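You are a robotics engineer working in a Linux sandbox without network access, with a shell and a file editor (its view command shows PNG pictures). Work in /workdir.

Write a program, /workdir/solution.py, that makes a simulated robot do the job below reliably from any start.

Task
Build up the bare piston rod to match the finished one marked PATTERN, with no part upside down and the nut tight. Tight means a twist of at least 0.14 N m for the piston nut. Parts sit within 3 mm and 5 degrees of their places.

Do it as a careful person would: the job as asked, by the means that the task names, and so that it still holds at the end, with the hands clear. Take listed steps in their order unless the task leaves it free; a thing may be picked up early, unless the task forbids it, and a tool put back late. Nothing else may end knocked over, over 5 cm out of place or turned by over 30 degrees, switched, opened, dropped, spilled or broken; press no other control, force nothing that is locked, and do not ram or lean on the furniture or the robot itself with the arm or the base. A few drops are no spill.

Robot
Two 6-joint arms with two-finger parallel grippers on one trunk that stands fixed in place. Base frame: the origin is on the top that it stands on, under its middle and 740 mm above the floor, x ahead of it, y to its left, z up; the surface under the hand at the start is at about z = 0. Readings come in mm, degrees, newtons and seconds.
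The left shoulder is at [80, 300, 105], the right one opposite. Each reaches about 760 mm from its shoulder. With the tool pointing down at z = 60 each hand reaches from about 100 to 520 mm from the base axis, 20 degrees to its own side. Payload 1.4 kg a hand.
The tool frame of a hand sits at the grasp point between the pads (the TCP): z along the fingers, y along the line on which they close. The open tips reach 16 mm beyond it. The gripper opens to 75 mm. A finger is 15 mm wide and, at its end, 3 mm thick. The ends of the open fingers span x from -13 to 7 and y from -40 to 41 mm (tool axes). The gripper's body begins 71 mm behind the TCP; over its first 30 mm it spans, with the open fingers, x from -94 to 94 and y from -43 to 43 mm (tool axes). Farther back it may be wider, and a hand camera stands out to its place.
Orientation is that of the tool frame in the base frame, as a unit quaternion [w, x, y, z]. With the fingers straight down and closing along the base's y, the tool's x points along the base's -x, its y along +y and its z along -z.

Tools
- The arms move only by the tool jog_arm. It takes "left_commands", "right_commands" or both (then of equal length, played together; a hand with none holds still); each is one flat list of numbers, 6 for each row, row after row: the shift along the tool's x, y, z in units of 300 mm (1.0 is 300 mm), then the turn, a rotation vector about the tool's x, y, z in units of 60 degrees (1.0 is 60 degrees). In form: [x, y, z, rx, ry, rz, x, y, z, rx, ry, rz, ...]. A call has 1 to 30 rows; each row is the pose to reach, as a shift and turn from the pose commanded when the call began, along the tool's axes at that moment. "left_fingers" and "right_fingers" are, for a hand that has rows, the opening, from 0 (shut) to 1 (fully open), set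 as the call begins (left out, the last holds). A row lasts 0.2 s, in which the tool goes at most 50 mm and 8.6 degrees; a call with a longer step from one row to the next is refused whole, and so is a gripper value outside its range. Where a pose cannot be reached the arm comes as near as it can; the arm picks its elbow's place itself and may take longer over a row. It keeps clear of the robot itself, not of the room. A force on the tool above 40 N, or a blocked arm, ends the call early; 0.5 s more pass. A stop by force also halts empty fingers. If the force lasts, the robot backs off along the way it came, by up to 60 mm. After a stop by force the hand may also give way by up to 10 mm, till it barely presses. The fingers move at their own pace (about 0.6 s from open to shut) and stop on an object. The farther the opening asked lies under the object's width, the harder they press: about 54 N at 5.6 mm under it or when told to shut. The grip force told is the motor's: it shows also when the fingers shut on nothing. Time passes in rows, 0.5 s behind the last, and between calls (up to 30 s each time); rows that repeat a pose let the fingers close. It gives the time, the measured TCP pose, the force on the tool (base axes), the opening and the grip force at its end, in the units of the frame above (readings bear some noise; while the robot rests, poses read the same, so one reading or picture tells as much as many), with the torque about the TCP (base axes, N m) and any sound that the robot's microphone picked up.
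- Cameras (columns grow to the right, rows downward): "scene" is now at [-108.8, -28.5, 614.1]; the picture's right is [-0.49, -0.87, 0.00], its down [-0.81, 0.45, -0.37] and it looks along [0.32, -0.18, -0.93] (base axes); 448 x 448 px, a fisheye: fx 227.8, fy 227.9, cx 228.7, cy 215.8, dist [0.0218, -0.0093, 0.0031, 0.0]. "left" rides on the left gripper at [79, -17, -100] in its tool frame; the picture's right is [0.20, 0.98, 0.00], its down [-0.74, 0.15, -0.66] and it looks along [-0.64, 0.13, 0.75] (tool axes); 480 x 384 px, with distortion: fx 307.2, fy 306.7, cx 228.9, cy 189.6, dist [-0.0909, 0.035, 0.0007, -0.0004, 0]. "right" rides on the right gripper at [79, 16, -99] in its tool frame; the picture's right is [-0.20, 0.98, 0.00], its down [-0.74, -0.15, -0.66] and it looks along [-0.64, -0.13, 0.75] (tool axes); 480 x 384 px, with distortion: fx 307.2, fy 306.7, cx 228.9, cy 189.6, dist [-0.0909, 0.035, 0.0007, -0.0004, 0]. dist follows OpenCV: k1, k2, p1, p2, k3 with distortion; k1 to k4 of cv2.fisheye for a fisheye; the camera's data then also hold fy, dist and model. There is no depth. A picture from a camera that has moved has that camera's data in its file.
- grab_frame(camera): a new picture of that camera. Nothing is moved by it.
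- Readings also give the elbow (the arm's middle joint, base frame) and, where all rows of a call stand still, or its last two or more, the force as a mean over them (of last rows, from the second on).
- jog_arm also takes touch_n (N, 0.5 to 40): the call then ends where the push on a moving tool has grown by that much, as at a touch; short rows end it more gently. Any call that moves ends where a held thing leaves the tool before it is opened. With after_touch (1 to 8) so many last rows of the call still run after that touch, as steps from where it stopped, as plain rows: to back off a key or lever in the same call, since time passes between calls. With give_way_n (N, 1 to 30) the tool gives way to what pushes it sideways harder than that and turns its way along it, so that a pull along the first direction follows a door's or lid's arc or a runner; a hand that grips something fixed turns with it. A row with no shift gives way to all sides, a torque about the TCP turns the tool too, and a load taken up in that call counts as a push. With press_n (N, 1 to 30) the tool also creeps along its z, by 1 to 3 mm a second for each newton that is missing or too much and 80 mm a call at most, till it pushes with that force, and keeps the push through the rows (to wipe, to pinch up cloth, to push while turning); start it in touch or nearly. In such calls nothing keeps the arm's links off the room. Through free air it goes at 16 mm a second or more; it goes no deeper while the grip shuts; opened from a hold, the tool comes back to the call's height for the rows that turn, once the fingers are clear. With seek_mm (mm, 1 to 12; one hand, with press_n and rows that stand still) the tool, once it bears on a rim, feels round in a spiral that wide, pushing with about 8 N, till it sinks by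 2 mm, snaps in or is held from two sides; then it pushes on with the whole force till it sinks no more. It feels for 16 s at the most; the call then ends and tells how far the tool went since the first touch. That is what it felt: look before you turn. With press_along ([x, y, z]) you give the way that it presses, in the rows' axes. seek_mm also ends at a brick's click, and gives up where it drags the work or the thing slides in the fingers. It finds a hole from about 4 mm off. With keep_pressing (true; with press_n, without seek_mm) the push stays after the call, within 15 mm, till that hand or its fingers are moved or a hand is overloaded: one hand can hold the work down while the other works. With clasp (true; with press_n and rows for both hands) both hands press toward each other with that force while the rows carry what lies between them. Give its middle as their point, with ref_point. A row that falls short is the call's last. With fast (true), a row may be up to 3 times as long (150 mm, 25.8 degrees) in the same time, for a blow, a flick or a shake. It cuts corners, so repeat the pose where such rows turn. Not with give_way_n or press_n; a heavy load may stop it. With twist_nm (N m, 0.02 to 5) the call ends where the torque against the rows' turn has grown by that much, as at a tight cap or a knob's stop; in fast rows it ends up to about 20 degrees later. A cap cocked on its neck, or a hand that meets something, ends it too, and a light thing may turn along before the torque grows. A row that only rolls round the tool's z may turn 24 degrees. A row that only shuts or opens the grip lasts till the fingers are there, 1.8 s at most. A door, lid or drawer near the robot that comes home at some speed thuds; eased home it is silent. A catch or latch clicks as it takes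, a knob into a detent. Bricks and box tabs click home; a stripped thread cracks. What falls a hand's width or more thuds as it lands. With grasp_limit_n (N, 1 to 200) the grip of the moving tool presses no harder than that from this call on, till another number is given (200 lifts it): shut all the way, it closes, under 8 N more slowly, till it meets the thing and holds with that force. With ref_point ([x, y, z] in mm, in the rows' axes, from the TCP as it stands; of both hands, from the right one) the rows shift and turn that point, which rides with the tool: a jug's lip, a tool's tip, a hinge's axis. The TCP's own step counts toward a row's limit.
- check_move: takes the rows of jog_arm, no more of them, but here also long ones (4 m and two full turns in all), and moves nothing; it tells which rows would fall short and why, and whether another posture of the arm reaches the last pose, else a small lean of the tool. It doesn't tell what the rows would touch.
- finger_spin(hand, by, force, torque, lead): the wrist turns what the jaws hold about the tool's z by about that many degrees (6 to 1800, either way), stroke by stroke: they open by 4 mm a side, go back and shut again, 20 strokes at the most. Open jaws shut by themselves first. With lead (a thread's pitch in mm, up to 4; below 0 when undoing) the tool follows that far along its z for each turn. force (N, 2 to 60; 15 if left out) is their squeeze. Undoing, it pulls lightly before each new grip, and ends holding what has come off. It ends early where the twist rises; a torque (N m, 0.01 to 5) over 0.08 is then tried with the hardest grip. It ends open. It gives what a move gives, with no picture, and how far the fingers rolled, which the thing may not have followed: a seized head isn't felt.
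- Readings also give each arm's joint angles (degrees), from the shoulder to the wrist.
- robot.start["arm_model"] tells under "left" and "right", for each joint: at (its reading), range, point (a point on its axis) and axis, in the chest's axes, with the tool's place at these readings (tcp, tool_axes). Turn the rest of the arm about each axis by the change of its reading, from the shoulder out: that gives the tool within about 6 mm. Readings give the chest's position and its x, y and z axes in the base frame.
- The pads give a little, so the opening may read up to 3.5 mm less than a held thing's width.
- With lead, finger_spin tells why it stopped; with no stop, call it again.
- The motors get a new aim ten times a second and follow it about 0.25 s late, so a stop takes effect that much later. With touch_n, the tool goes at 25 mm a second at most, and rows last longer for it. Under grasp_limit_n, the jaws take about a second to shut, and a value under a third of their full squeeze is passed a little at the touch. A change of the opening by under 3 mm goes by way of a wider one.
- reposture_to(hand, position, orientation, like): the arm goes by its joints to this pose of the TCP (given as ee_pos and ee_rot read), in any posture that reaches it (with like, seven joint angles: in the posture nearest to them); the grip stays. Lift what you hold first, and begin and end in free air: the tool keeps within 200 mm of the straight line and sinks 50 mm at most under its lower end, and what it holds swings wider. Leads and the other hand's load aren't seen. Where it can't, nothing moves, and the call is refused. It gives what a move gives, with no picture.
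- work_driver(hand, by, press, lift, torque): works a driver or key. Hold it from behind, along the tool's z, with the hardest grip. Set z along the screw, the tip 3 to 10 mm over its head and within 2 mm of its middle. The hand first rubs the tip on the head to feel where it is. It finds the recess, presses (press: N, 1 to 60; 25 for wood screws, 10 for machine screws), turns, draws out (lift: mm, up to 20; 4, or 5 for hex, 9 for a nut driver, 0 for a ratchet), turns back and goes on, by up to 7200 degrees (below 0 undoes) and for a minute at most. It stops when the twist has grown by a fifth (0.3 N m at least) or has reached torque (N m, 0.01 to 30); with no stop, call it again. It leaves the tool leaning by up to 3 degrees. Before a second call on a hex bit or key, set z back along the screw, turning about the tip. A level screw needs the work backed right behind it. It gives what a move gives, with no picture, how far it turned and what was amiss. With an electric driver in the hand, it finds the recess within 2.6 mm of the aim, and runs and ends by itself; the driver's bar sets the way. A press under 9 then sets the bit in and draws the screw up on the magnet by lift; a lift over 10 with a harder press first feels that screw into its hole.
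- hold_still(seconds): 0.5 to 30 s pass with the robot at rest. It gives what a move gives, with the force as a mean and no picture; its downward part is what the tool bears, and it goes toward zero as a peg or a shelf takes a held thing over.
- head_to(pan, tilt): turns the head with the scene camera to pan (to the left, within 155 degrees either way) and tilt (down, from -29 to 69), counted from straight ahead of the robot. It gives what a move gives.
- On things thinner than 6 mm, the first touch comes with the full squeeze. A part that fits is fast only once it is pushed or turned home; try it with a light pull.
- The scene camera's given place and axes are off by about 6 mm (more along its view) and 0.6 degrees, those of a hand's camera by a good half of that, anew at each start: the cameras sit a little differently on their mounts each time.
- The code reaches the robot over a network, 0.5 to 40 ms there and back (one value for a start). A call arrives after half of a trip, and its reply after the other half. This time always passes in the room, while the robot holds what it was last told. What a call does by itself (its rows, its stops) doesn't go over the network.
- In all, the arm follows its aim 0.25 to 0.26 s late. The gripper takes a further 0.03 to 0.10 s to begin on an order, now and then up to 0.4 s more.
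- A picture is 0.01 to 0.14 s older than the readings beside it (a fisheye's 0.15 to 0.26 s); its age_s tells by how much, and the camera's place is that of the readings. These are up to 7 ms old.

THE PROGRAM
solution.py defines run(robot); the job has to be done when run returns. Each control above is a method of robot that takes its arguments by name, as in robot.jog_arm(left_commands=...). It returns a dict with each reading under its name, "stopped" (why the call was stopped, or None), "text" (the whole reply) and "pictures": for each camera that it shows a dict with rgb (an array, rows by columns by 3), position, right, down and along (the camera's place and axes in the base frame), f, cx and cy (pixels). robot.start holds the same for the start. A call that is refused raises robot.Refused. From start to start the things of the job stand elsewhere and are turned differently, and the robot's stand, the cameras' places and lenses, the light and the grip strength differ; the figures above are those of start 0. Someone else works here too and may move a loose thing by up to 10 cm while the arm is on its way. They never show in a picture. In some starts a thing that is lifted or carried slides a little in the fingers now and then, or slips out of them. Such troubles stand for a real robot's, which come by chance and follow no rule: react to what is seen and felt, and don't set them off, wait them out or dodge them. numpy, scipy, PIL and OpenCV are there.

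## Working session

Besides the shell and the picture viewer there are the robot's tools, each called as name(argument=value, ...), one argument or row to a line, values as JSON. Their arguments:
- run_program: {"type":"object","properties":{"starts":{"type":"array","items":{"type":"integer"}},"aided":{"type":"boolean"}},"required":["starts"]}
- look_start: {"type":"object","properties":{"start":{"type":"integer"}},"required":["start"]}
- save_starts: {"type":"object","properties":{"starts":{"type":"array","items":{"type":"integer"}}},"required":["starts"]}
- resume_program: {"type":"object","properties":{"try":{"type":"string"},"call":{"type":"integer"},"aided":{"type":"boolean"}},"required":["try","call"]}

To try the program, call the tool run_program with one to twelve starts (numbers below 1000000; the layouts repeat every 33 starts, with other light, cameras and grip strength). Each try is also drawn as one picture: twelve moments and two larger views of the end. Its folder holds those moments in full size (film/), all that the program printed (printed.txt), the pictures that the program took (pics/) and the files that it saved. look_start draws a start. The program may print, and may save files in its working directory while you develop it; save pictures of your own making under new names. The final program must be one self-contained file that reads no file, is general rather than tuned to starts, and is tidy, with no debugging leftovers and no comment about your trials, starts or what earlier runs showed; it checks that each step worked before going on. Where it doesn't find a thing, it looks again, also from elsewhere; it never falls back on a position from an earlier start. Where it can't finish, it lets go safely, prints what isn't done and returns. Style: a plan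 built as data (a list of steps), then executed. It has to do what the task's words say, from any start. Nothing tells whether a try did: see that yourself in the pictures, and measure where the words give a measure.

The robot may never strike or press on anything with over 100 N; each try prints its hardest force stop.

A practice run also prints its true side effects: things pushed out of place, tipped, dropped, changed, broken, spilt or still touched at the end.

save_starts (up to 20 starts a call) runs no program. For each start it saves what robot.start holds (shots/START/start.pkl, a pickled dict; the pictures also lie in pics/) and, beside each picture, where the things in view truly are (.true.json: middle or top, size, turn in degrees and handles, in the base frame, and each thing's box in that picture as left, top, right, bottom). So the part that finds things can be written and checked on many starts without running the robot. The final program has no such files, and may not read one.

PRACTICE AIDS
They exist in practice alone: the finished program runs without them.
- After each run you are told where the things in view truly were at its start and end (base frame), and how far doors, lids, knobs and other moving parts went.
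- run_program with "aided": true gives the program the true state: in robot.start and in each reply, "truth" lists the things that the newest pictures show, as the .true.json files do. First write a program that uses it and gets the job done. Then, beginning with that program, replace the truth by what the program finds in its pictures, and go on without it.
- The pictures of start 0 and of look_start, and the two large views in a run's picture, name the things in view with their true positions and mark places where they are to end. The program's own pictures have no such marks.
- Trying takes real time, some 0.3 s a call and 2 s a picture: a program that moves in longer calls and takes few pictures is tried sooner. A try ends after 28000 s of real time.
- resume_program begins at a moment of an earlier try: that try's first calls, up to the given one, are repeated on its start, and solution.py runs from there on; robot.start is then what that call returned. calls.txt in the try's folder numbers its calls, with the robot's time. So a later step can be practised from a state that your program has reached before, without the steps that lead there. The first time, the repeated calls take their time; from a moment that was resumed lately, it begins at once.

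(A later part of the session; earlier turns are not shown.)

```bash
cd /workdir && cat src/p3_arm.py src/p4_motion.py
```

```text
# ---------------------------------------------------------------- kinematics

UPPER_ARM, FOREARM, WRIST, ELBOW_BEND = 264.0, 252.2, 74.0, 13.77
WRIST_TO_TCP = (44.0, 0.0, 166.4)
FINGER_TIP = 16.0
FULL_OPENING = 75.0
FINGER_HULL = np.array([(1, 0, 18), (-6, 0, 18), (1, 3, 18), (-6, 3, 18), (5, 25, -52), (7, 25, -64), (7, 0, -60),
                        (-95, 0, -70), (-95, 15, -70)], float)
RACK_HULL = np.array(list(itertools.product((-100, 9), (-65, 65), (-70, -85))), float)
LEAST_ELBOW = 30.0
UPPER_BALLS, LINK_BALLS = 5, 16
SOFTNESS = np.array([0, 0.02, 0.02, 0.2, 0.42, 1.07])


def link_frames(sign, q):
    """Upper arm, forearm, wrist and tool for joint angles (..., 6); sign is 1 on the left."""
    q = np.moveaxis(np.asarray(q, float), -1, 0)
    upper = shift(60, 300 * sign, 105) @ turn("z", -sign * q[0]) @ shift(x=20) @ turn("y", q[1])
    fore = upper @ shift(z=UPPER_ARM) @ turn("y", q[2] - ELBOW_BEND)
    wrist = fore @ shift(z=FOREARM) @ turn("y", q[3] + ELBOW_BEND) @ shift(z=WRIST)
    tool = wrist @ turn("x", -sign * (q[4] - 90)) @ turn("z", -sign * q[5]) @ shift(*WRIST_TO_TCP)
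    return upper, fore, wrist, tool


def joint_angles(sign, T):
    """The inverse of link_frames' tool pose; NaN where it is too far."""
    w = T[..., :3, 3] - T[..., :3, :3] @ WRIST_TO_TCP - [60, 300 * sign, 105]
    base = np.arctan2(w[..., 1], w[..., 0])
    R = turn("z", -np.degrees(base)) @ T
    lean = (np.arctan2(R[..., 0, 2], R[..., 2, 2]) + 0.8) % (2 * np.pi) - 0.8
    out = np.hypot(w[..., 0], w[..., 1]) - 20 - WRIST * np.sin(lean)
    high = w[..., 2] - WRIST * np.cos(lean)
    cos = (out ** 2 + high ** 2 - UPPER_ARM ** 2 - FOREARM ** 2) / (2 * UPPER_ARM * FOREARM)
    bend = np.arccos(np.where(np.abs(cos) < 1, cos, np.nan))
    shoulder = np.arctan2(out, high) - np.arctan2(FOREARM * np.sin(bend), UPPER_ARM + FOREARM * np.cos(bend))
    q = np.stack([-sign * base, shoulder, bend, lean - shoulder - bend,
                  sign * np.arcsin(np.clip(R[..., 1, 2], -1, 1)), -sign * np.arctan2(R[..., 1, 0], R[..., 1, 1])], -1)
    return np.degrees(q) + [0, 0, ELBOW_BEND, -ELBOW_BEND, 90, 0]


def sag(sign, q):
    """The degrees by which the hand's weight bends each joint."""
    heights = (link_frames(sign, q[..., None, :] + np.eye(7, 6))[3] @ [-26, -2 * sign, -94, 1])[..., 2]
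    return SOFTNESS * (heights[..., 6:] - heights[..., :6])


def hand_balls(sign, gap):
    """Balls (x, y, z, radius) that cover a hand, in its tool frame."""
    finger = [(0, 1, 12, 4), (-2, 2, 4, 6), (-6, 3, -6, 9), (-5, 5, -22, 11), (-22, 4, -20, 10), (-6, 9, -42, 13),
              (-26, 8, -40, 12), (-44, 7, -40, 11), (-64, 8, -52, 11)]
    balls = [(x, s * (gap / 2 + y), z, r) for x, y, z, r in finger for s in (-1, 1)]
    balls += [(x, y, -77, 14) for x in (-7, -27, -47, -67, -87) for y in (-44, -22, 0, 22, 44)]
    balls += [(-44, 0, z, 32) for z in (-105, -140, -175)] + [(-90, 0, -97, 16)]
    balls += [(x, -sign * x / 5, -124 + x / 10, 9) for x in (0, 20, 40, 60)] + [(83, -17 * sign, -111, 21)]
    return np.array(balls, float)


def arm_balls(sign, q, gap, load=()):
    """Centres (..., n, 3) and radii of the balls on an arm; those of the upper arm first, those of the hand last."""
    upper = [(0, 0, z, 40) for z in (50, 100, 150, 200)] + [(0, 0, UPPER_ARM, 58)]
    fore = [(x, 0, z, 38) for x in (-53, 0) for z in (60, 110, 160)] + [(x, 0, 205, 38) for x in (-35, 0)] + [(0, 0, FOREARM, 42)]
    wrist = [(-72, 0, 5, 42), (-30, 0, -35, 36)]
    hand = np.vstack([hand_balls(sign, gap), np.reshape(load, (-1, 4))])
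    groups = [np.array(g, float) for g in (upper, fore, wrist, hand)]
    centres = [g[:, :3] @ np.swapaxes(T[..., :3, :3], -1, -2) + T[..., None, :3, 3]
               for g, T in zip(groups, link_frames(sign, q))]
    return np.concatenate(centres, -2), np.concatenate([g[:, 3] for g in groups])


# ------------------------------------------------------------ room and motion

MM_PER_DEGREE = np.array([6.5, 6.5, 5.0, 4.0, 3.0, 2.0])
ROW_UNITS = np.array([300, 300, 300, 60, 60, 60])
TRANSIT_MARGIN = 28.0


def block(pose, x=0.0, half=(0, 0), radius=0.0, z=(0, 0)):
    """An upright obstacle: a rectangle, `x` ahead of `pose`, widened by `radius`."""
    return [*apply(pose, [x, 0, 0])[:2], np.radians(heading(pose)), *half, radius, *z]


def distances(blocks, centres, radii):
    """From each ball (..., n) to each block (last axis)."""
    x, y, yaw, hx, hy, radius, z0, z1 = np.transpose(blocks)
    dx, dy, z = centres[..., :1] - x, centres[..., 1:2] - y, centres[..., 2:]
    u, v = np.abs(dx * np.cos(yaw) + dy * np.sin(yaw)) - hx, np.abs(dy * np.cos(yaw) - dx * np.sin(yaw)) - hy
    flat = np.hypot(u.clip(0), v.clip(0)) + np.maximum(u, v).clip(None, 0) - radius
    high = np.maximum(z0 - z, z - z1)
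    return np.hypot(flat.clip(0), high.clip(0)) + np.maximum(flat, high).clip(None, 0) - radii[:, None]


def ball_gap(centres, radii, others, other_radii):
    apart = np.sqrt(np.maximum((centres ** 2).sum(-1)[..., None] + (others ** 2).sum(-1)[..., None, :]
                               - 2 * centres @ np.swapaxes(others, -1, -2), 0))
    return (apart - radii[:, None] - other_radii).min((-1, -2))


class Room:
    """What is known of the table: the two stands, the loose parts and those on the rod."""

    def __init__(self, stand, pattern):
        self.stand, self.pattern = stand, pattern
        self.loose, self.last_seen = {}, {}
        self.seated = []
        self.maybe_on_rod = None

    def blocks(self, without=()):
        """The obstacles; "clutter" is the layer over the table in which an unseen part may lie."""
        stand, pattern, post = self.stand, self.pattern, np.eye(4)
        found = [block(stand, half=(40, 50), z=(0, 10)), block(stand, half=(24, 20), z=(0, 44)),
                 block(pattern, -6, (46, 52), z=(0, 36)), block(pattern, radius=27, z=(0, 90)),
                 block(pattern, radius=23, z=(0, 169)), block(pattern, radius=13, z=(0, 197)),
                 block(pattern, 455, (300, 900), z=(0, 80)), block(pattern, 540, (300, 900), z=(0, 260)),
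                 block(post, radius=26, z=(0, 720)), block(post, half=(30, 30), z=(0, 45)), block(post, radius=50, z=(0, 14))]
        for y in (300, -300):
            found += [block(shift(60, y), half=(39, 111), z=(0, 62)), block(shift(54, y), radius=63, z=(0, 138))]
        if "table" not in without:
            found.append(block(post, half=(2000, 2000), z=(-500, 0 if "clutter" in without else 36)))
        if "rod" not in without:
            found += [block(stand, radius=10, z=(0, SHOULDER)), block(stand, radius=7, z=(0, ROD_TOP))]
            found += [block(stand, radius=p.radius, z=(p.seat - p.height / 2, p.seat + p.height / 2)) for p in self.seated]
        return np.array(found + [p.block(pose) for p, pose in self.loose.items() if p not in without])

    def free_around(self, points, without=()):
        """The distance from points to the nearest thing on the table."""
        return distances(self.blocks(("table", *without)), np.reshape(points, (-1, 3)), np.zeros(1)).min(1)

    def in_sight(self, eyes, targets, without=()):
        """Whether the lines from eyes to targets are free, but for things that stand at the target."""
        eyes, targets = np.broadcast_arrays(np.atleast_2d(eyes), targets)
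        blocks = self.blocks(("table", *without))
        room = distances(blocks, np.linspace(eyes, 0.1 * eyes + 0.9 * targets, 30), np.zeros(1)).min(0)
        return np.all((room > 8) | (np.linalg.norm(blocks[:, :2] - targets[:, None, :2], axis=2) < 10), 1)

    def forget(self, part):
        if part in self.loose:
            self.last_seen[part] = self.loose.pop(part)[:3, 3]


class Arm:
    """One arm: what its readings truly mean, where it can go, and how it gets there."""

    def __init__(self, rig, side):
        self.rig, self.side = rig, side
        self.sign = 1 if side == "left" else -1
        self.limits = np.delete(rig.robot.start["arm_model"][side]["range"], 2, 0).T
        self.limits[0, 2] = LEAST_ELBOW
        self.given_mount = inv(self.read_pose) @ View(rig.robot.start["pictures"][side]).given_pose
        self.mount, self.offsets = self.given_mount, np.zeros(6)
        self.rest = shift(230, self.sign * 420, 250) @ aim(self.sign * 35, 35)
        self.part, self.held, self.stance = None, np.eye(4), np.eye(4)
        self.shunned = []

    def reading(self, name):
        return self.rig.state[f"{self.side}_{name}"]

    @property
    def other(self):
        return self.rig.arms[SIDES[1 - SIDES.index(self.side)]]

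    @property
    def gap(self):
        return self.reading("finger_gap")

    @property
    def read_pose(self):
        T = shift(*self.reading("ee_pos"))
        T[:3, :3] = Rotation.from_quat(np.roll(self.reading("ee_rot"), -1)).as_matrix()
        return T

    @property
    def read_joints(self):
        return np.delete(self.reading("joint angles"), 2)

    @property
    def joints(self):
        return self.read_joints + self.offsets + sag(self.sign, self.read_joints)

    @property
    def pose(self):
        return self.tool_at(self.joints) @ inv(self.tool_at(self.read_joints)) @ self.read_pose

    @property
    def load(self):
        """The held part's balls in the tool frame."""
        if self.part is None:
            return ()
        balls = self.part.balls()
        return np.c_[apply(self.held, balls[:, :3]), balls[:, 3]]

    def tool_at(self, q):
        return link_frames(self.sign, q)[3]

    def joints_for(self, poses):
        return joint_angles(self.sign, poses)

    def slack(self, q):
        """Degrees left before a joint stop or a posture that was not reached; negative where out of reach."""
        least = np.minimum(q - self.offsets - self.limits[0], self.limits[1] + self.offsets - q).min(-1)
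        for posture in self.shunned:
            least = np.minimum(least, 3 * (np.linalg.norm(q - posture, axis=-1) - 8))
        return np.nan_to_num(least, nan=-90)

    def clearance(self, q, gap=None, without=(), loaded=True, other=None):
        """The least distance between this arm, at joint angles (n, 6), and anything else."""
        centres, radii = arm_balls(self.sign, np.nan_to_num(q), self.gap if gap is None else gap, self.load if loaded else ())
        least = distances(self.rig.room.blocks(without), centres[:, UPPER_BALLS:], radii[UPPER_BALLS:]).min((1, 2))
        least = np.minimum(least, ball_gap(centres[:, LINK_BALLS:], radii[LINK_BALLS:], centres[:, :4], radii[:4]) + 5)
        if "other arm" not in without:
            arm = self.other
            balls = arm_balls(arm.sign, arm.joints, arm.gap, arm.load) if other is None else arm_balls(arm.sign, other, 75)
            least = np.minimum(least, ball_gap(centres, radii, *balls))
        return least

    def comfort(self, ways, gap, without=()):
        """Rates ways (n, steps, 4, 4) by their joint slack and clearance, the other arm resting; negative: no go."""
        q = self.joints_for(ways)
        slack = np.where(np.abs(np.diff(q, axis=1)).max((1, 2), initial=0) < 100, self.slack(q).min(1), -90)
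        rating = np.minimum(slack - 1.5, 0)
        free = np.flatnonzero(slack > 1.5)
        if len(free):
            room = self.clearance(q[free].reshape(-1, 6), gap, without, False, self.joints_for_rest_of_other())
            room = room.reshape(len(free), -1).min(1) - 3
            rating[free] = np.where(room > 0, 2 / (1 / np.minimum(slack[free] - 1.5, 15) + 1 / room.clip(1e-6, 20)), room)
        return rating

    def joints_for_rest_of_other(self):
        return self.other.joints_for(self.other.rest)

    def route(self, goal):
        """Joint angles to pass on the way to `goal`: the shortest way that keeps well clear."""
        start, rng = self.joints, self.rig.rng
        floor = min(*self.clearance(np.array([start, goal])), 12.0) - 2
        for count in (130, 260, 400):
            along = rng.random((4 * count, 1)).clip(0.25, 0.75) * 2 - 0.5
            scatter = rng.normal(size=(4 * count, 6)) * rng.uniform(10, 1.3 * count, (4 * count, 1)) / MM_PER_DEGREE
            nodes = start + along * (goal - start) + scatter
            nodes = nodes[self.slack(nodes) > 3]
            room = self.clearance(nodes)
            nodes = nodes[room > floor + 4][np.argsort(-np.minimum(room[room > floor + 4], TRANSIT_MARGIN), kind="stable")]
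            way = self.way_through(np.vstack([start, goal, rng.permutation(nodes[:2 * count])[:count]]), floor)
            if way is not None:
                return way
        raise NoWay(f"the {self.side} arm finds no clear way")

    def way_through(self, nodes, floor):
        """The cheapest way from the first node to the second; legs are tested only when they come in question."""
        lengths = np.linalg.norm((nodes[:, None] - nodes) * MM_PER_DEGREE, axis=2)
        costs, tested, best = lengths + 40, set(), (1e6, None)
        for _ in range(250):
            total, before = dijkstra(costs, indices=0, return_predecessors=True)
            if total[1] * 1.05 > best[0]:
                break
            way = [1]
            while way[0] != 0:
                way.insert(0, before[way[0]])
            for i, j in set(zip(way, way[1:])) - tested:
                room = self.clearance(np.linspace(nodes[i], nodes[j], 3 + int(lengths[i, j] / 14)))
                pinch = np.mean((1 - room / TRANSIT_MARGIN).clip(0) ** 2)
                costs[i, j] = costs[j, i] = costs[i, j] + 12 * pinch * lengths[i, j] + 1e7 * (room.min() < floor)
                tested |= {(i, j), (j, i)}
            best = min(best, (costs[way[:-1], way[1:]].sum(), nodes[way[1:]]), key=lambda option: option[0])
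        return best[1]

    def jog(self, poses, **options):
        """Run through true poses, one for each row; gives the reason if the robot stopped early."""
        q = self.joints_for(np.asarray(poses))
        if np.isnan(q).any():
            raise Trouble(f"the {self.side} hand cannot reach that far")
        read = self.tool_at(q - self.offsets - sag(self.sign, q - self.offsets))
        while len(read):
            read = np.concatenate([line_of(self.read_pose, read[0], 16), read[1:]])
            if self.send(to_vector(inv(self.read_pose) @ read[:30]) / ROW_UNITS, **options):
                break
            read = read[30:]
        return self.rig.state["stopped"]

    def send(self, rows, **options):
        return self.rig.call("jog_arm", **{f"{self.side}_commands": np.ravel(rows).tolist()}, **options)["stopped"]

    def glide(self, pose, step=8.0):
        """Go to a pose in a straight line."""
        stopped = self.jog(line_of(self.pose, pose, step))
        if stopped:
            raise Trouble(f"the {self.side} arm was stopped: {stopped}")

    def settle(self, pose, within=0.8, tries=5):
        """Go to a pose and take out what the soft joints leave over."""
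        for _ in range(tries):
            self.glide(pose)
            if self.miss(pose) < within or np.linalg.norm(self.reading("force")) > 15:
                break
        self.expect(pose, 4)

    def miss(self, pose):
        return np.linalg.norm(to_vector(inv(pose) @ self.pose).reshape(2, 3), axis=1).max()

    def expect(self, pose, within):
        if self.miss(pose) > within:
            self.shunned = self.shunned[-2:] + [self.joints_for(pose)]
            raise Trouble(f"the {self.side} hand fell short by {self.miss(pose):.0f} mm")

    def press_down(self, force, **options):
        """Press straight down, then ease off so that the arm does not spring."""
        down = (-self.pose[2, :3]).tolist()
        self.send(np.zeros((5, 6)), press_n=force, press_along=down, **options)
        debug("      pressed", self.pose[:3, 3], self.reading("force"), (self.rig.state["stopped"] or "")[27:90])
        self.send(np.zeros((8, 6)), press_n=1, press_along=down)
        debug("      eased", self.pose[:3, 3], self.reading("force"))

    def withdraw(self):
        """Leave a tight place by the straight way that gains the most room."""
        pose, best = self.pose, (self.clearance(self.joints[None])[0], None)
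        if best[0] > 15:
            return
        for direction in unit([UP, UP - pose[:3, 2], -pose[:3, 2]]):
            way = shift(*np.outer(direction, np.arange(0, 181, 6))) @ pose
            q = self.joints_for(way)
            room = np.minimum(self.clearance(q), TRANSIT_MARGIN)
            room[np.maximum.accumulate((room < np.maximum.accumulate(room) - 4) | (self.slack(q) < -1))] = -99
            if room.max() > best[0] + 4:
                best = room.max(), way[room.argmax()]
        if best[1] is not None:
            self.glide(best[1], 6)

    def travel(self, pose, fingers=None):
        """Go to a pose by a clear way."""
        goal = self.joints_for(pose)
        if self.slack(goal) < 0:
            raise NoWay(f"the {self.side} hand cannot reach that pose")
        if fingers is not None and abs(fingers - self.gap) > 3:
            self.set_fingers(fingers)
        pace = 42.0 if self.part is None else 30.0
        way, here = [], self.joints
        for there in self.route(goal):
            fine = self.tool_at(np.linspace(here, there, 21))
            steps = to_vector(inv(fine[:-1]) @ fine[1:])
            size = 20 * max(np.linalg.norm(steps[:, :3], axis=1).max() / pace, np.linalg.norm(steps[:, 3:], axis=1).max() / 7)
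            speeds = np.ones(int(size) + 2)
            speeds[[0, -1]] = 0.5
            way += [here + (there - here) * share for share in np.cumsum(speeds) / speeds.sum()]
            here = there
        stopped = self.jog(self.tool_at(np.array(way)))
        if stopped:
            raise Trouble(f"the {self.side} arm was stopped on its way: {stopped}")
        self.expect(pose, 25)

    def park(self):
        if np.abs(to_vector(inv(self.rest) @ self.pose)).max() > 20:
            self.travel(self.rest)

    def set_fingers(self, opening, squeeze=200):
        self.send(np.zeros((1, 6)), grasp_limit_n=squeeze, **{f"{self.side}_fingers": float(opening / FULL_OPENING)})

    def look(self):
        view = View(self.rig.picture(self.side), self.pose @ self.mount)
        hand = Shape(1)
        for body in [FINGER_HULL * [1, s, 1] + [0, s * self.gap / 2, 0] for s in (-1, 1)] + [RACK_HULL]:
            view.cover(body, self.pose, 7)
            hand.hull(body)
        view.screens.append((hand, self.pose))
        self.rig.eyes.append(view.pose[:3, 3])
        return view

    def viewpoints(self, target, distance, elevation, without=()):
        """Poses, with their joint angles, from which the camera sees the target within these ranges."""
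        rng, n = self.rig.rng, 3000
        poses = aim(rng.uniform(-180, 180, n), rng.uniform(-45, 60, n)) @ turn("z", rng.uniform(-25, 25, n))
        cameras = poses @ self.mount
        sight = unit(cameras[:, :3, 2] - 0.25 * cameras[:, :3, 1])
        eyes = target - sight * rng.uniform(*distance, (n, 1))
        poses[:, :3, 3] = eyes - cameras[:, :3, 3]
        q = self.joints_for(poses)
        steep = np.degrees(np.arcsin(-sight[:, 2]))
        good = np.flatnonzero((self.slack(q) > 5) & (steep > elevation[0]) & (steep < elevation[1]))[:400]
        if len(good):
            good = good[(self.clearance(q[good], FULL_OPENING, other=self.joints_for_rest_of_other()) > 35)
                        & self.rig.room.in_sight(eyes[good], target, without)]
        return poses[good], q[good]


class Rig:
    """The robot with its latest readings."""

    def __init__(self, robot):
        self.robot, self.state = robot, robot.start
        self.arms = {side: Arm(self, side) for side in SIDES}
        self.rng = np.random.default_rng(0)
        self.room = self.calibration = None
        self.eyes = []

    def call(self, control, **arguments):
        try:
            self.state = getattr(self.robot, control)(**arguments)
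        except self.robot.Refused as refusal:
            raise Trouble(f"the robot refused a move: {refusal}") from refusal
        return self.state

    def holder(self, part):
        return next((arm for arm in self.arms.values() if arm.part is part), None)

    def picture(self, camera):
        return self.robot.grab_frame(camera=camera)["pictures"][camera]
```

```bash
cd /workdir && cat src/p5_survey.py src/p6_skills.py
```

```text
# ---------------------------------------------------- calibration and searching

STAND = stand_shape(3)


class Calibration:
    """The stand's place and each arm's joint offsets and camera mount that best explain all sights of the stand."""
    SPREAD = np.r_[20, 20, 3, np.tile([1.5, 0.7, 0.7, 2, 2, 3, 3, 3, 3, 0.4, 0.4, 0.4], 2)]
    FLOOR = np.diag(np.array([0.5, 0.5, 0.5, 0.1, 0.1, 0.1]) ** 2)

    def __init__(self, rig):
        self.rig, self.rough = rig, rig.room.stand
        self.values = np.zeros(len(self.SPREAD))
        self.sights = {arm: [] for arm in rig.arms.values()}

    def unpack(self, values):
        stand = self.rough @ shift(*values[:2]) @ turn("z", values[2])
        return stand, [(arm, own[:6], arm.given_mount @ to_pose(own[6:]))
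                       for arm, own in zip(self.sights, values[3:].reshape(2, 12))]

    def misfit(self, values):
        stand, arms = self.unpack(values)
        terms = [values / self.SPREAD]
        for arm, offsets, mount in arms:
            if self.sights[arm]:
                q, rounding, seen, weight = map(np.array, zip(*self.sights[arm]))
                off = to_vector(inv(arm.tool_at(q + offsets) @ rounding @ mount @ seen) @ stand)
                terms.append((weight @ off[..., None]).ravel())
        return np.concatenate(terms)

    def add(self, arm, view, fit):
        self.sights[arm].append((arm.joints - arm.offsets, inv(arm.tool_at(arm.read_joints)) @ arm.read_pose,
                                 inv(view.pose) @ fit.pose, np.linalg.cholesky(inv(fit.covariance + self.FLOOR)).T))
        self.values = least_squares(self.misfit, self.values, loss="soft_l1", f_scale=3).x
        self.rig.room.stand, arms = self.unpack(self.values)
        for arm, offsets, mount in arms:
            arm.offsets, arm.mount = offsets, mount


def look_over_table(rig, pan=0.0):
    if abs(rig.state["head pan, tilt"][0] - pan) + abs(rig.state["head pan, tilt"][1] - 62) > 2:
        rig.call("head_to", pan=pan, tilt=62)
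    return View(rig.picture("scene"))


def find_the_stands(rig):
    for pan in (0, -30, 30):
        view = look_over_table(rig, pan)
        try:
            stand, pattern = find_stands(view)
        except Trouble:
            continue
        stand = fit_edges([view], stand_shape(4), stand, (10, 10, 0.1, 0.1, 0.1, 6), (2, 1.5, 1.5)).pose
        rig.room = Room(shift(*stand[:2, 3]) @ turn("z", heading(stand)), pattern)
        rig.calibration = Calibration(rig)
        return
    raise Trouble("the rod and the PATTERN are not both in view")


def calibrate(rig, side, count=7):
    """Look at the stand from postures that differ as much as they can."""
    arm = rig.arms[side]
    arm.other.park()
    sights = rig.calibration.sights[arm]
    poses, joints = arm.viewpoints(rig.room.stand[:3, 3] + 70 * UP, (200, 300), (25, 90))
    apart = 1000 - np.linalg.norm(joints - arm.joints, axis=1)
    for _ in range(min(2 * count, len(poses))):
        choice = apart.argmax()
        apart = np.minimum(apart, np.linalg.norm((joints - joints[choice]) * [1, 1, 1, 1, 1, 0.5], axis=1))
        try:
            arm.travel(poses[choice], FULL_OPENING)
        except NoWay:
            continue
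        view = arm.look()
        start = search(view, STAND, rig.room.stand, 55, (-6, -3, 0, 3, 6), (-15, 0, 15))
        fit = fit_edges([view], STAND, start, (30, 30, 30, 8, 8, 8), (5, 4, 3, 2, 1.5, 1.5))
        if fit.quality > 0.55:
            rig.calibration.add(arm, view, fit)
        if len(sights) >= count:
            return
    raise Trouble(f"the {arm.side} camera does not see the stand well")


def view_of(rig, target, distance, elevation, without=()):
    """A free hand's picture of a point, from about this elevation and from a new side; None if no hand gets there."""
    options = []
    for arm in rig.arms.values():
        if arm.part is None:
            poses, joints = arm.viewpoints(target, distance, (0.6 * elevation, 1.5 * elevation), without)
            eyes = (poses @ arm.mount)[:, :3, 3]
            steep = np.degrees(np.arcsin(unit(eyes - target)[:, 2]))
            costs = np.linalg.norm((joints - arm.joints) * MM_PER_DEGREE, axis=1) + 12 * abs(steep - elevation) - arm.sign * target[1]
            costs += sum(6 * (100 - np.linalg.norm(eyes - eye, axis=1)).clip(0) for eye in rig.eyes[-3:])
            options += [(costs[i], arm, poses[i]) for i in np.argsort(costs)[:2]]
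    for _, arm, pose in sorted(options, key=lambda option: option[0]):
        try:
            arm.other.park()
            arm.travel(pose, FULL_OPENING)
        except NoWay:
            continue
        return arm.look()
    return None


def well_seen(room, view, points, radius, without=()):
    """Whether things of this radius at these places on the table would show whole, near and from above."""
    points, eye = np.reshape(points, (-1, 3)), view.pose[:3, 3]
    around = points[:, None] + np.c_[polygon(radius, 8), np.zeros(8)]
    return ((np.linalg.norm(eye - points, axis=1) < 340) & (unit(eye - points)[:, 2] > 0.6)
            & view.shows(view.project(around)).all(1) & room.in_sight(eye, points, without))


def find_lying(room, view, part):
    def allowed(point):
        return room.free_around(point, (part,))[0] > part.height / 2 and well_seen(room, view, point, 0.7 * part.radius, (part,))[0]

    rated = [(closure(view, part.shape, fit.pose) * fit.quality, fit.pose) for fit in lying(view, part, allowed)]
    merit, pose = max(rated, key=lambda rating: rating[0], default=(0, None))
    debug("lying", part.name, merit, pose is not None and pose[:3, 3])
    return pose if merit > 0.3 else None


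def notice(rig, view, wanted=()):
    """Note the loose parts that a hand's picture shows, and forget those that have gone; wanted ones may lie on their side."""
    room, rated, found = rig.room, [], {}
    for score, part, top in sightings(view):
        if score > 0.6 and part not in room.seated and well_seen(room, view, top, 1, PARTS)[0]:
            fit = standing(view, part, top)
            rated.append((score * fit.quality * (fit.seen > 0.8), part, fit.pose))
    for merit, part, pose in sorted(rated, key=lambda rating: -rating[0]):
        if merit > 0.36 and part not in found and all(np.linalg.norm((pose - other)[:2, 3]) > 20 for other in found.values()):
            found[part] = pose
    for part in [part for part in room.loose if part not in found and view.shows(view.project(room.loose[part][:3, 3]))]:
        fit = fit_on_table(view, part, [room.loose[part], slid_to_edges(view, part, room.loose[part], 20)[1]])
        debug("still there", part.name, fit.quality, fit.seen, (fit.pose - room.loose[part])[:3, 3])
        if fit.quality > 0.45 and fit.seen > 0.7:
            found[part] = fit.pose
    room.loose.update(found)
    for part in [part for part in PARTS if part not in found]:
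        due = part in room.loose and well_seen(room, view, room.loose[part][:3, 3], part.radius + 8, (part,))[0]
        pose = find_lying(room, view, part) if due or part in wanted else None
        if pose is not None:
            found[part] = room.loose[part] = pose
        elif due:
            room.forget(part)
    return found


def hints(rig, missing):
    """Places where the head's camera shows something like a missing part, the likeliest first."""
    for arm in rig.arms.values():
        arm.park()
    view, room = look_over_table(rig), rig.room
    for arm in rig.arms.values():
        centres, radii = arm_balls(arm.sign, arm.joints, arm.gap)
        view.cover_balls(centres, 0.7 * radii)
    places = []
    for score, part, top in sorted(sightings(view), key=lambda s: -s[0] - 0.15 * (s[1] in missing)):
        known = places + [pose[:3, 3] for pose in room.loose.values()]
        if score > 0.5 and room.free_around(top, PARTS)[0] > 0 and all(np.linalg.norm((top - place)[:2]) > 30 for place in known):
            places.append(top)
    return places[:len(missing) + 2]


def find_parts(rig, wanted=PARTS):
    """Look where the head's camera hints, then all over the table in widening circles, till these parts are found."""
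    room = rig.room

    def missing():
        return [part for part in wanted if part not in room.loose]

    if not missing():
        return
    unseen = np.array(list(itertools.product(range(-80, 601, 40), range(-640, 641, 40), [15.0])))
    unseen = unseen[(room.free_around(unseen) > 10) & (np.hypot(unseen[:, 0] - 60, np.abs(unseen[:, 1]) - 200) < 520)]
    places = hints(rig, missing())
    while missing() and len(unseen):
        if places:
            place = places.pop(0)
        else:
            nearest = np.linalg.norm(unseen - room.last_seen.get(missing()[0], room.stand[:3, 3]), axis=1).argmin()
            apart = np.linalg.norm(unseen - unseen[nearest], axis=1)
            place, unseen = unseen[apart < 100].mean(0), unseen[apart > 45]
        view = view_of(rig, np.r_[place[:2], 15], (200, 260), 82, PARTS)
        if view:
            notice(rig, view, [part for part in missing() if part in room.last_seen or not places])
            unseen = unseen[~well_seen(room, view, unseen, 35)]
        places = [place for place in places if room.free_around(place)[0] > 0]
    if missing():
        raise Trouble("not found: " + ", ".join(part.name for part in missing()))


# ------------------------------------------------------------- handling parts

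LIFT = 70.0
AZIMUTHS = np.arange(0.0, 360.0, 6.0)
PAD_CORNERS = np.array([(-13, 0, 16, 1), (7, 0, 16, 1)], float).T


def grip_on(azimuth, pitch, pinch):
    """The tool's pose in a part's frame; `pinch` is how far over its middle and how far along the fingers."""
    return shift(z=pinch[0]) @ aim(azimuth, pitch) @ shift(x=2, z=-pinch[1])


def opening_for(part):
    return min(2 * part.radius + 18, FULL_OPENING)


def on_end(pose):
    return abs(pose[2, 2]) > 0.7


def tip_height(poses):
    return (poses @ PAD_CORNERS)[..., 2, :].min(-1)


def raised(poses, heights):
    """Tool poses lifted off the table: straight up, or back along the fingers where the camera hangs under them."""
    ways = np.where(poses[..., 2:3, 0] < 0, poses[..., :3, 2] / poses[..., 2:3, 2], UP)
    return shift(*np.moveaxis(ways * np.asarray(heights)[..., None], -1, 0)) @ poses


def hover_height(part):
    return ROD_TOP + 12 + part.height / 2


def rod_reach(arm, part, grip):
    """How well the hand gets from over the rod's end down to the part's seat, for each turn about the rod."""
    places = shift(z=np.linspace(hover_height(part), part.seat, 4))
    ways = arm.rig.room.stand @ turn("z", AZIMUTHS)[:, None] @ places @ grip
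    return arm.comfort(ways, part.width + 10, ("rod", "clutter", part))


def held_for_rod(arm):
    """Whether the rod would pass between the fingers and the camera, with the part right way up, and is in reach so."""
    axis = arm.held[:3, 2]
    return 0.25 < axis[0] < 0.94 and axis[2] < 0 and rod_reach(arm, arm.part, inv(arm.held)).max() > 0


def grasps(part, pose, pitch, pinch):
    """Tool poses that take a part from the table at this pitch to its axis, jaws level and tips clear of the table."""
    if on_end(pose):
        azimuths = AZIMUTHS[::10] if part.flats else AZIMUTHS
        goals = shift(*pose[:3, 3]) @ grip_on(heading(pose) + azimuths, pitch, pinch)
    else:
        ends = [pose] if part is GLAND else [pose, pose @ turn("x", 180)]
        around = [end @ grip_on(np.arange(0, 360, 2), pitch, pinch) for end in ends]
        goals = np.array([poses[poses[:, 2, 2].argmin()] for poses in around])
    return shift(z=(1.5 - tip_height(goals)).clip(0)) @ goals


@dataclass
class Grasp:
    rating: float
    arm: Arm
    goal: np.ndarray
    pitch: float
    pinch: tuple
    for_rod: bool


def best_grasp(rig, part, pitches, pinch, for_rod=False):
    options = []
    for arm, pitch in itertools.product(rig.arms.values(), pitches):
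        goals = grasps(part, rig.room.loose[part], pitch, pinch)
        rating = arm.comfort(raised(goals[:, None], [0, 30, LIFT]), opening_for(part), ("table", part))
        rating *= rig.rng.uniform(0.9, 1, len(rating))
        here = rating.max()
        later = rod_reach(arm, part, grip_on(0, pitch, pinch)).max() if for_rod else here
        options.append(Grasp(min(here, later) + 0.05 * (here + later), arm, goals[rating.argmax()], pitch, pinch, for_rod))
    return max(options, key=lambda grasp: grasp.rating)


def choose_grasp(rig, part):
    """A grasp that leads on to the rod if there is one, else any."""
    pose = rig.room.loose[part]
    if pose[2, 2] < -0.7:
        return best_grasp(rig, part, (-15, 0, 15, 30), (11, 4))
    direct, other = ((-20, -25, -30, -35), (-30, -15, 0, 15, 30)) if on_end(pose) else ((-50, -57, -64), (-75, -90, -105))
    grasp = best_grasp(rig, part, direct, part.pinch, for_rod=True)
    return grasp if grasp.rating > 2.5 else best_grasp(rig, part, other, part.pinch)


def between_pads(arm, part, held):
    """A part's pose in the tool frame as the shut pads make it; the gap tells whether a nut is held by its corners."""
    lean = np.degrees(np.arctan2(held[0, 2], held[2, 2]))
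    return shift(held[0, 3], 0, held[2, 3]) @ turn("y", lean) @ turn("z", 30 * (arm.gap > part.width + 0.7))


def close_on(arm, part, pose):
    """Shut the fingers on a part that lies at this pose."""
    held = inv(arm.pose) @ pose
    if held[2, 2] > 0 and part is not GLAND:
        held = held @ turn("x", 180)
    width = 2 * part.radius if held[2, 2] > 0.5 else part.width
    arm.set_fingers(0)
    if not width - 5 < arm.gap < width + 3.5:
        raise Trouble(f"the fingers missed the {part.name}")
    arm.part, arm.held = part, between_pads(arm, part, held)


def let_go(arm, opening):
    arm.set_fingers(opening)
    arm.part = None


def measure_held(arm, view):
    """Fit the held part in a picture of its own hand's camera; it may have slid or swung in the fingers."""
    part, held, options = arm.part, between_pads(arm, arm.part, arm.held), []
    if arm.gap < part.width - 5:
        raise Trouble(f"the {part.name} has left the fingers")
    for lean in range(-21, 22, 3):
        pose = arm.pose @ about(held[:3, 3], turn("y", lean)) @ held
        slide = search(view, part.shape, pose, 30, depths=(-8, -4, 0, 4, 8)) - pose
        fit = fit_edges([view], part.shape, shift(*slide[:3, 3]) @ pose, (3, 3, 3, 0.3, 0.3, 0.3), (3, 2, 1.5, 1.5))
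        held_so = inv(arm.pose) @ fit.pose
        options.append((fit.support * (0.86 if lean else 1) * (fit.quality > 0.4 and abs(held_so[1, 3]) < 3.5), held_so))
    support, held = max(options, key=lambda option: option[0])
    debug("in hand", part.name, support, options[7][0], held[:3, 3] - arm.held[:3, 3], round(angle(held[:3, 2], arm.held[:3, 2]), 1), arm.gap, tr(arm.rig, part))
    if support > 0:
        arm.held = held


def pick_up(rig, part):
    """Take a part from the table. It may be moved meanwhile, so it is looked at three times on the way down."""
    room, grasp = rig.room, choose_grasp(rig, part)
    arm, opening, gone = grasp.arm, opening_for(part), Trouble(f"the {part.name} is not where it was")
    debug("pick", part.name, arm.side, grasp.rating, grasp.pitch, room.loose[part][:3, 3], room.loose[part][:3, 2])

    def goal_at(pose):
        goals = grasps(part, pose, grasp.pitch, grasp.pinch)
        misses = np.linalg.norm(to_vector(inv(grasp.goal) @ goals), axis=1)
        if misses.min() > 28 or abs(pose[2, 2] - planned[2, 2]) > 0.5:
            raise gone
        return goals[misses.argmin()]

    def seen_again(pose):
        fit = fit_edges([arm.look()], part.shape, pose, (3, 3, 2, 0.5, 0.5, 5), (6, 4, 3, 2, 1.5))
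        debug("   seen again", fit.quality, (fit.pose - pose)[:3, 3], arm.reading("force"))
        if fit.quality < 0.3 or np.linalg.norm((fit.pose - pose)[:2, 3]) > 5:
            raise gone
        return fit.pose

    planned = room.loose[part]
    if grasp.rating <= 0:
        room.forget(part)
        raise Trouble(f"no hand gets at the {part.name}")
    arm.other.park()
    arm.travel(raised(grasp.goal, LIFT), FULL_OPENING)
    pose = notice(rig, arm.look(), [part]).get(part)
    if pose is None:
        room.forget(part)
        raise gone
    goal = goal_at(pose)
    if arm.comfort(raised(goal, [0, 30])[None], opening, ("table", part))[0] < -1.4:
        raise Trouble(f"something is in the way of taking the {part.name}")
    arm.settle(raised(goal, 2 * pose[2, 3] + 10 - tip_height(goal)), 2)
    arm.set_fingers(opening)
    pose = seen_again(pose)
    arm.settle(goal_at(pose))
    pose = seen_again(pose)
    room.forget(part)
    close_on(arm, part, pose)
    arm.stance = shift(*-pose[:2, 3]) @ arm.pose @ arm.held
    arm.glide(raised(goal, LIFT), 6)
    measure_held(arm, arm.look())


def set_down(arm):
    """Put the held part on a free place of the table, if possible one from where it can be taken for the rod."""
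    rig, part, n = arm.rig, arm.part, 600
    places = shift(rig.rng.uniform(150, 430, n), rig.rng.uniform(-330, 330, n)) @ turn("z", rig.rng.uniform(0, 360, n)) @ arm.stance
    rating = arm.comfort(shift(z=[0, 30, LIFT]) @ (places @ inv(arm.held))[:, None], opening_for(part), ("table",))
    rating = np.minimum(rating, rig.room.free_around(places[:, :3, 3]) - part.radius - 35)
    options = []
    for place in places[np.argsort(-rating)[:min(8, np.sum(rating > 0))]]:
        rig.room.loose[part] = place
        grasp = choose_grasp(rig, part)
        options.append((grasp.rating + 100 * grasp.for_rod, place))
        del rig.room.loose[part]
    if not options:
        raise Trouble(f"there is no free place for the {part.name}")
    place = max(options, key=lambda option: option[0])[1]
    debug("set down", part.name, place[:3, 3], [round(o[0], 1) for o in options])
    arm.other.park()
    arm.travel(shift(z=LIFT) @ place @ inv(arm.held))
    measure_held(arm, arm.look())
    arm.settle(shift(z=14) @ place @ inv(arm.held), 1.5)
    arm.jog(line_of(arm.pose, shift(z=-2) @ place @ inv(arm.held), 2), touch_n=6)
    let_go(arm, opening_for(part))
    arm.glide(shift(z=LIFT) @ arm.pose)
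    rig.room.loose[part] = place


def choose_handover(giver, taker):
    """Where the giver holds the gland out, and the taker's grip on it, fingers crossed."""
    rng, n, best = giver.rig.rng, 6000, (0, None, None)
    places = shift(rng.uniform(130, 430, n), rng.uniform(-220, 220, n), rng.uniform(110, 330, n))
    glands = places @ turn("z", rng.uniform(-180, 180, n)) @ turn("y", rng.uniform(40, 140, n)) @ turn("z", rng.uniform(-180, 180, n))
    giving = glands[:, None] @ inv(giver.held) @ shift(z=[0, -45])
    reached = giver.slack(giver.joints_for(giving)).min(1) > 8
    glands, giving = glands[reached], giving[reached]
    for cross in (90, -90):
        grip = grip_on(heading(inv(giver.held)[:, [1]]) - 90 + cross, -50, (12, 3))
        taking = glands[:, None] @ shift(z=[0, 45]) @ grip
        for i in np.flatnonzero(taker.slack(taker.joints_for(taking)).min(1) > 8)[:150]:
            ways = [(giver, giver.joints_for(giving[i])), (taker, taker.joints_for(taking[i]))]
            room = min(arm.clearance(q, FULL_OPENING, ("other arm",)).min() for arm, q in ways)
            balls = [arm_balls(arm.sign, q[0], 66) for arm, q in ways]
            apart = [ball_gap(centres[:LINK_BALLS], radii[:LINK_BALLS], *other) for (centres, radii), other in (balls, balls[::-1])]
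            rating = min(min(arm.slack(q).min() for arm, q in ways), 20) + min(room, *apart, 40) - glands[i, 2, 3] / 15
            if min(room, *apart) > 20 and rating > best[0]:
                best = rating, giving[i, 0], grip
    if best[1] is None:
        raise Trouble("the hands find no place to meet")
    debug("handover", best[0], (best[1] @ giver.held)[:3, 3])
    return best[1:]


def hand_over(giver):
    """Pass the gland to the other hand, which takes it by its other end."""
    taker = giver.other
    taker.park()
    offer, grip = choose_handover(giver, taker)
    giver.travel(offer)
    measure_held(giver, giver.look())
    gland = giver.pose @ giver.held
    taker.travel(gland @ shift(z=45) @ grip, FULL_OPENING)
    for back in (14, 0):
        view = taker.look()
        fit = fit_edges([view], GLAND.shape, search(view, GLAND.shape, gland, 25), (5, 5, 5, 1.5, 1.5, 1.5), (5, 4, 3, 2, 1.5))
        debug("taker sees", fit.quality, to_vector(inv(gland) @ fit.pose))
        if fit.quality < 0.3:
            raise Trouble("the gland is not seen in the other hand")
        gland = fit.pose
        taker.settle(gland @ shift(z=back) @ grip)
    close_on(taker, GLAND, gland)
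    taker.stance = GLAND.on_end[0]
    let_go(giver, FULL_OPENING)
    giver.glide(giver.pose @ shift(z=-45))
    measure_held(taker, taker.look())


def fetch(rig, part):
    """Get a part into a hand, in a grip that suits the rod; gives that arm."""
    for _ in range(6):
        arm = rig.holder(part)
        if arm is None:
            find_parts(rig, [part])
            pick_up(rig, part)
        elif held_for_rod(arm):
            return arm
        elif part is GLAND and arm.held[2, 2] > 0.5:
            hand_over(arm)
        else:
            set_down(arm)
    raise Trouble(f"no grip on the {part.name} suits the rod")
```

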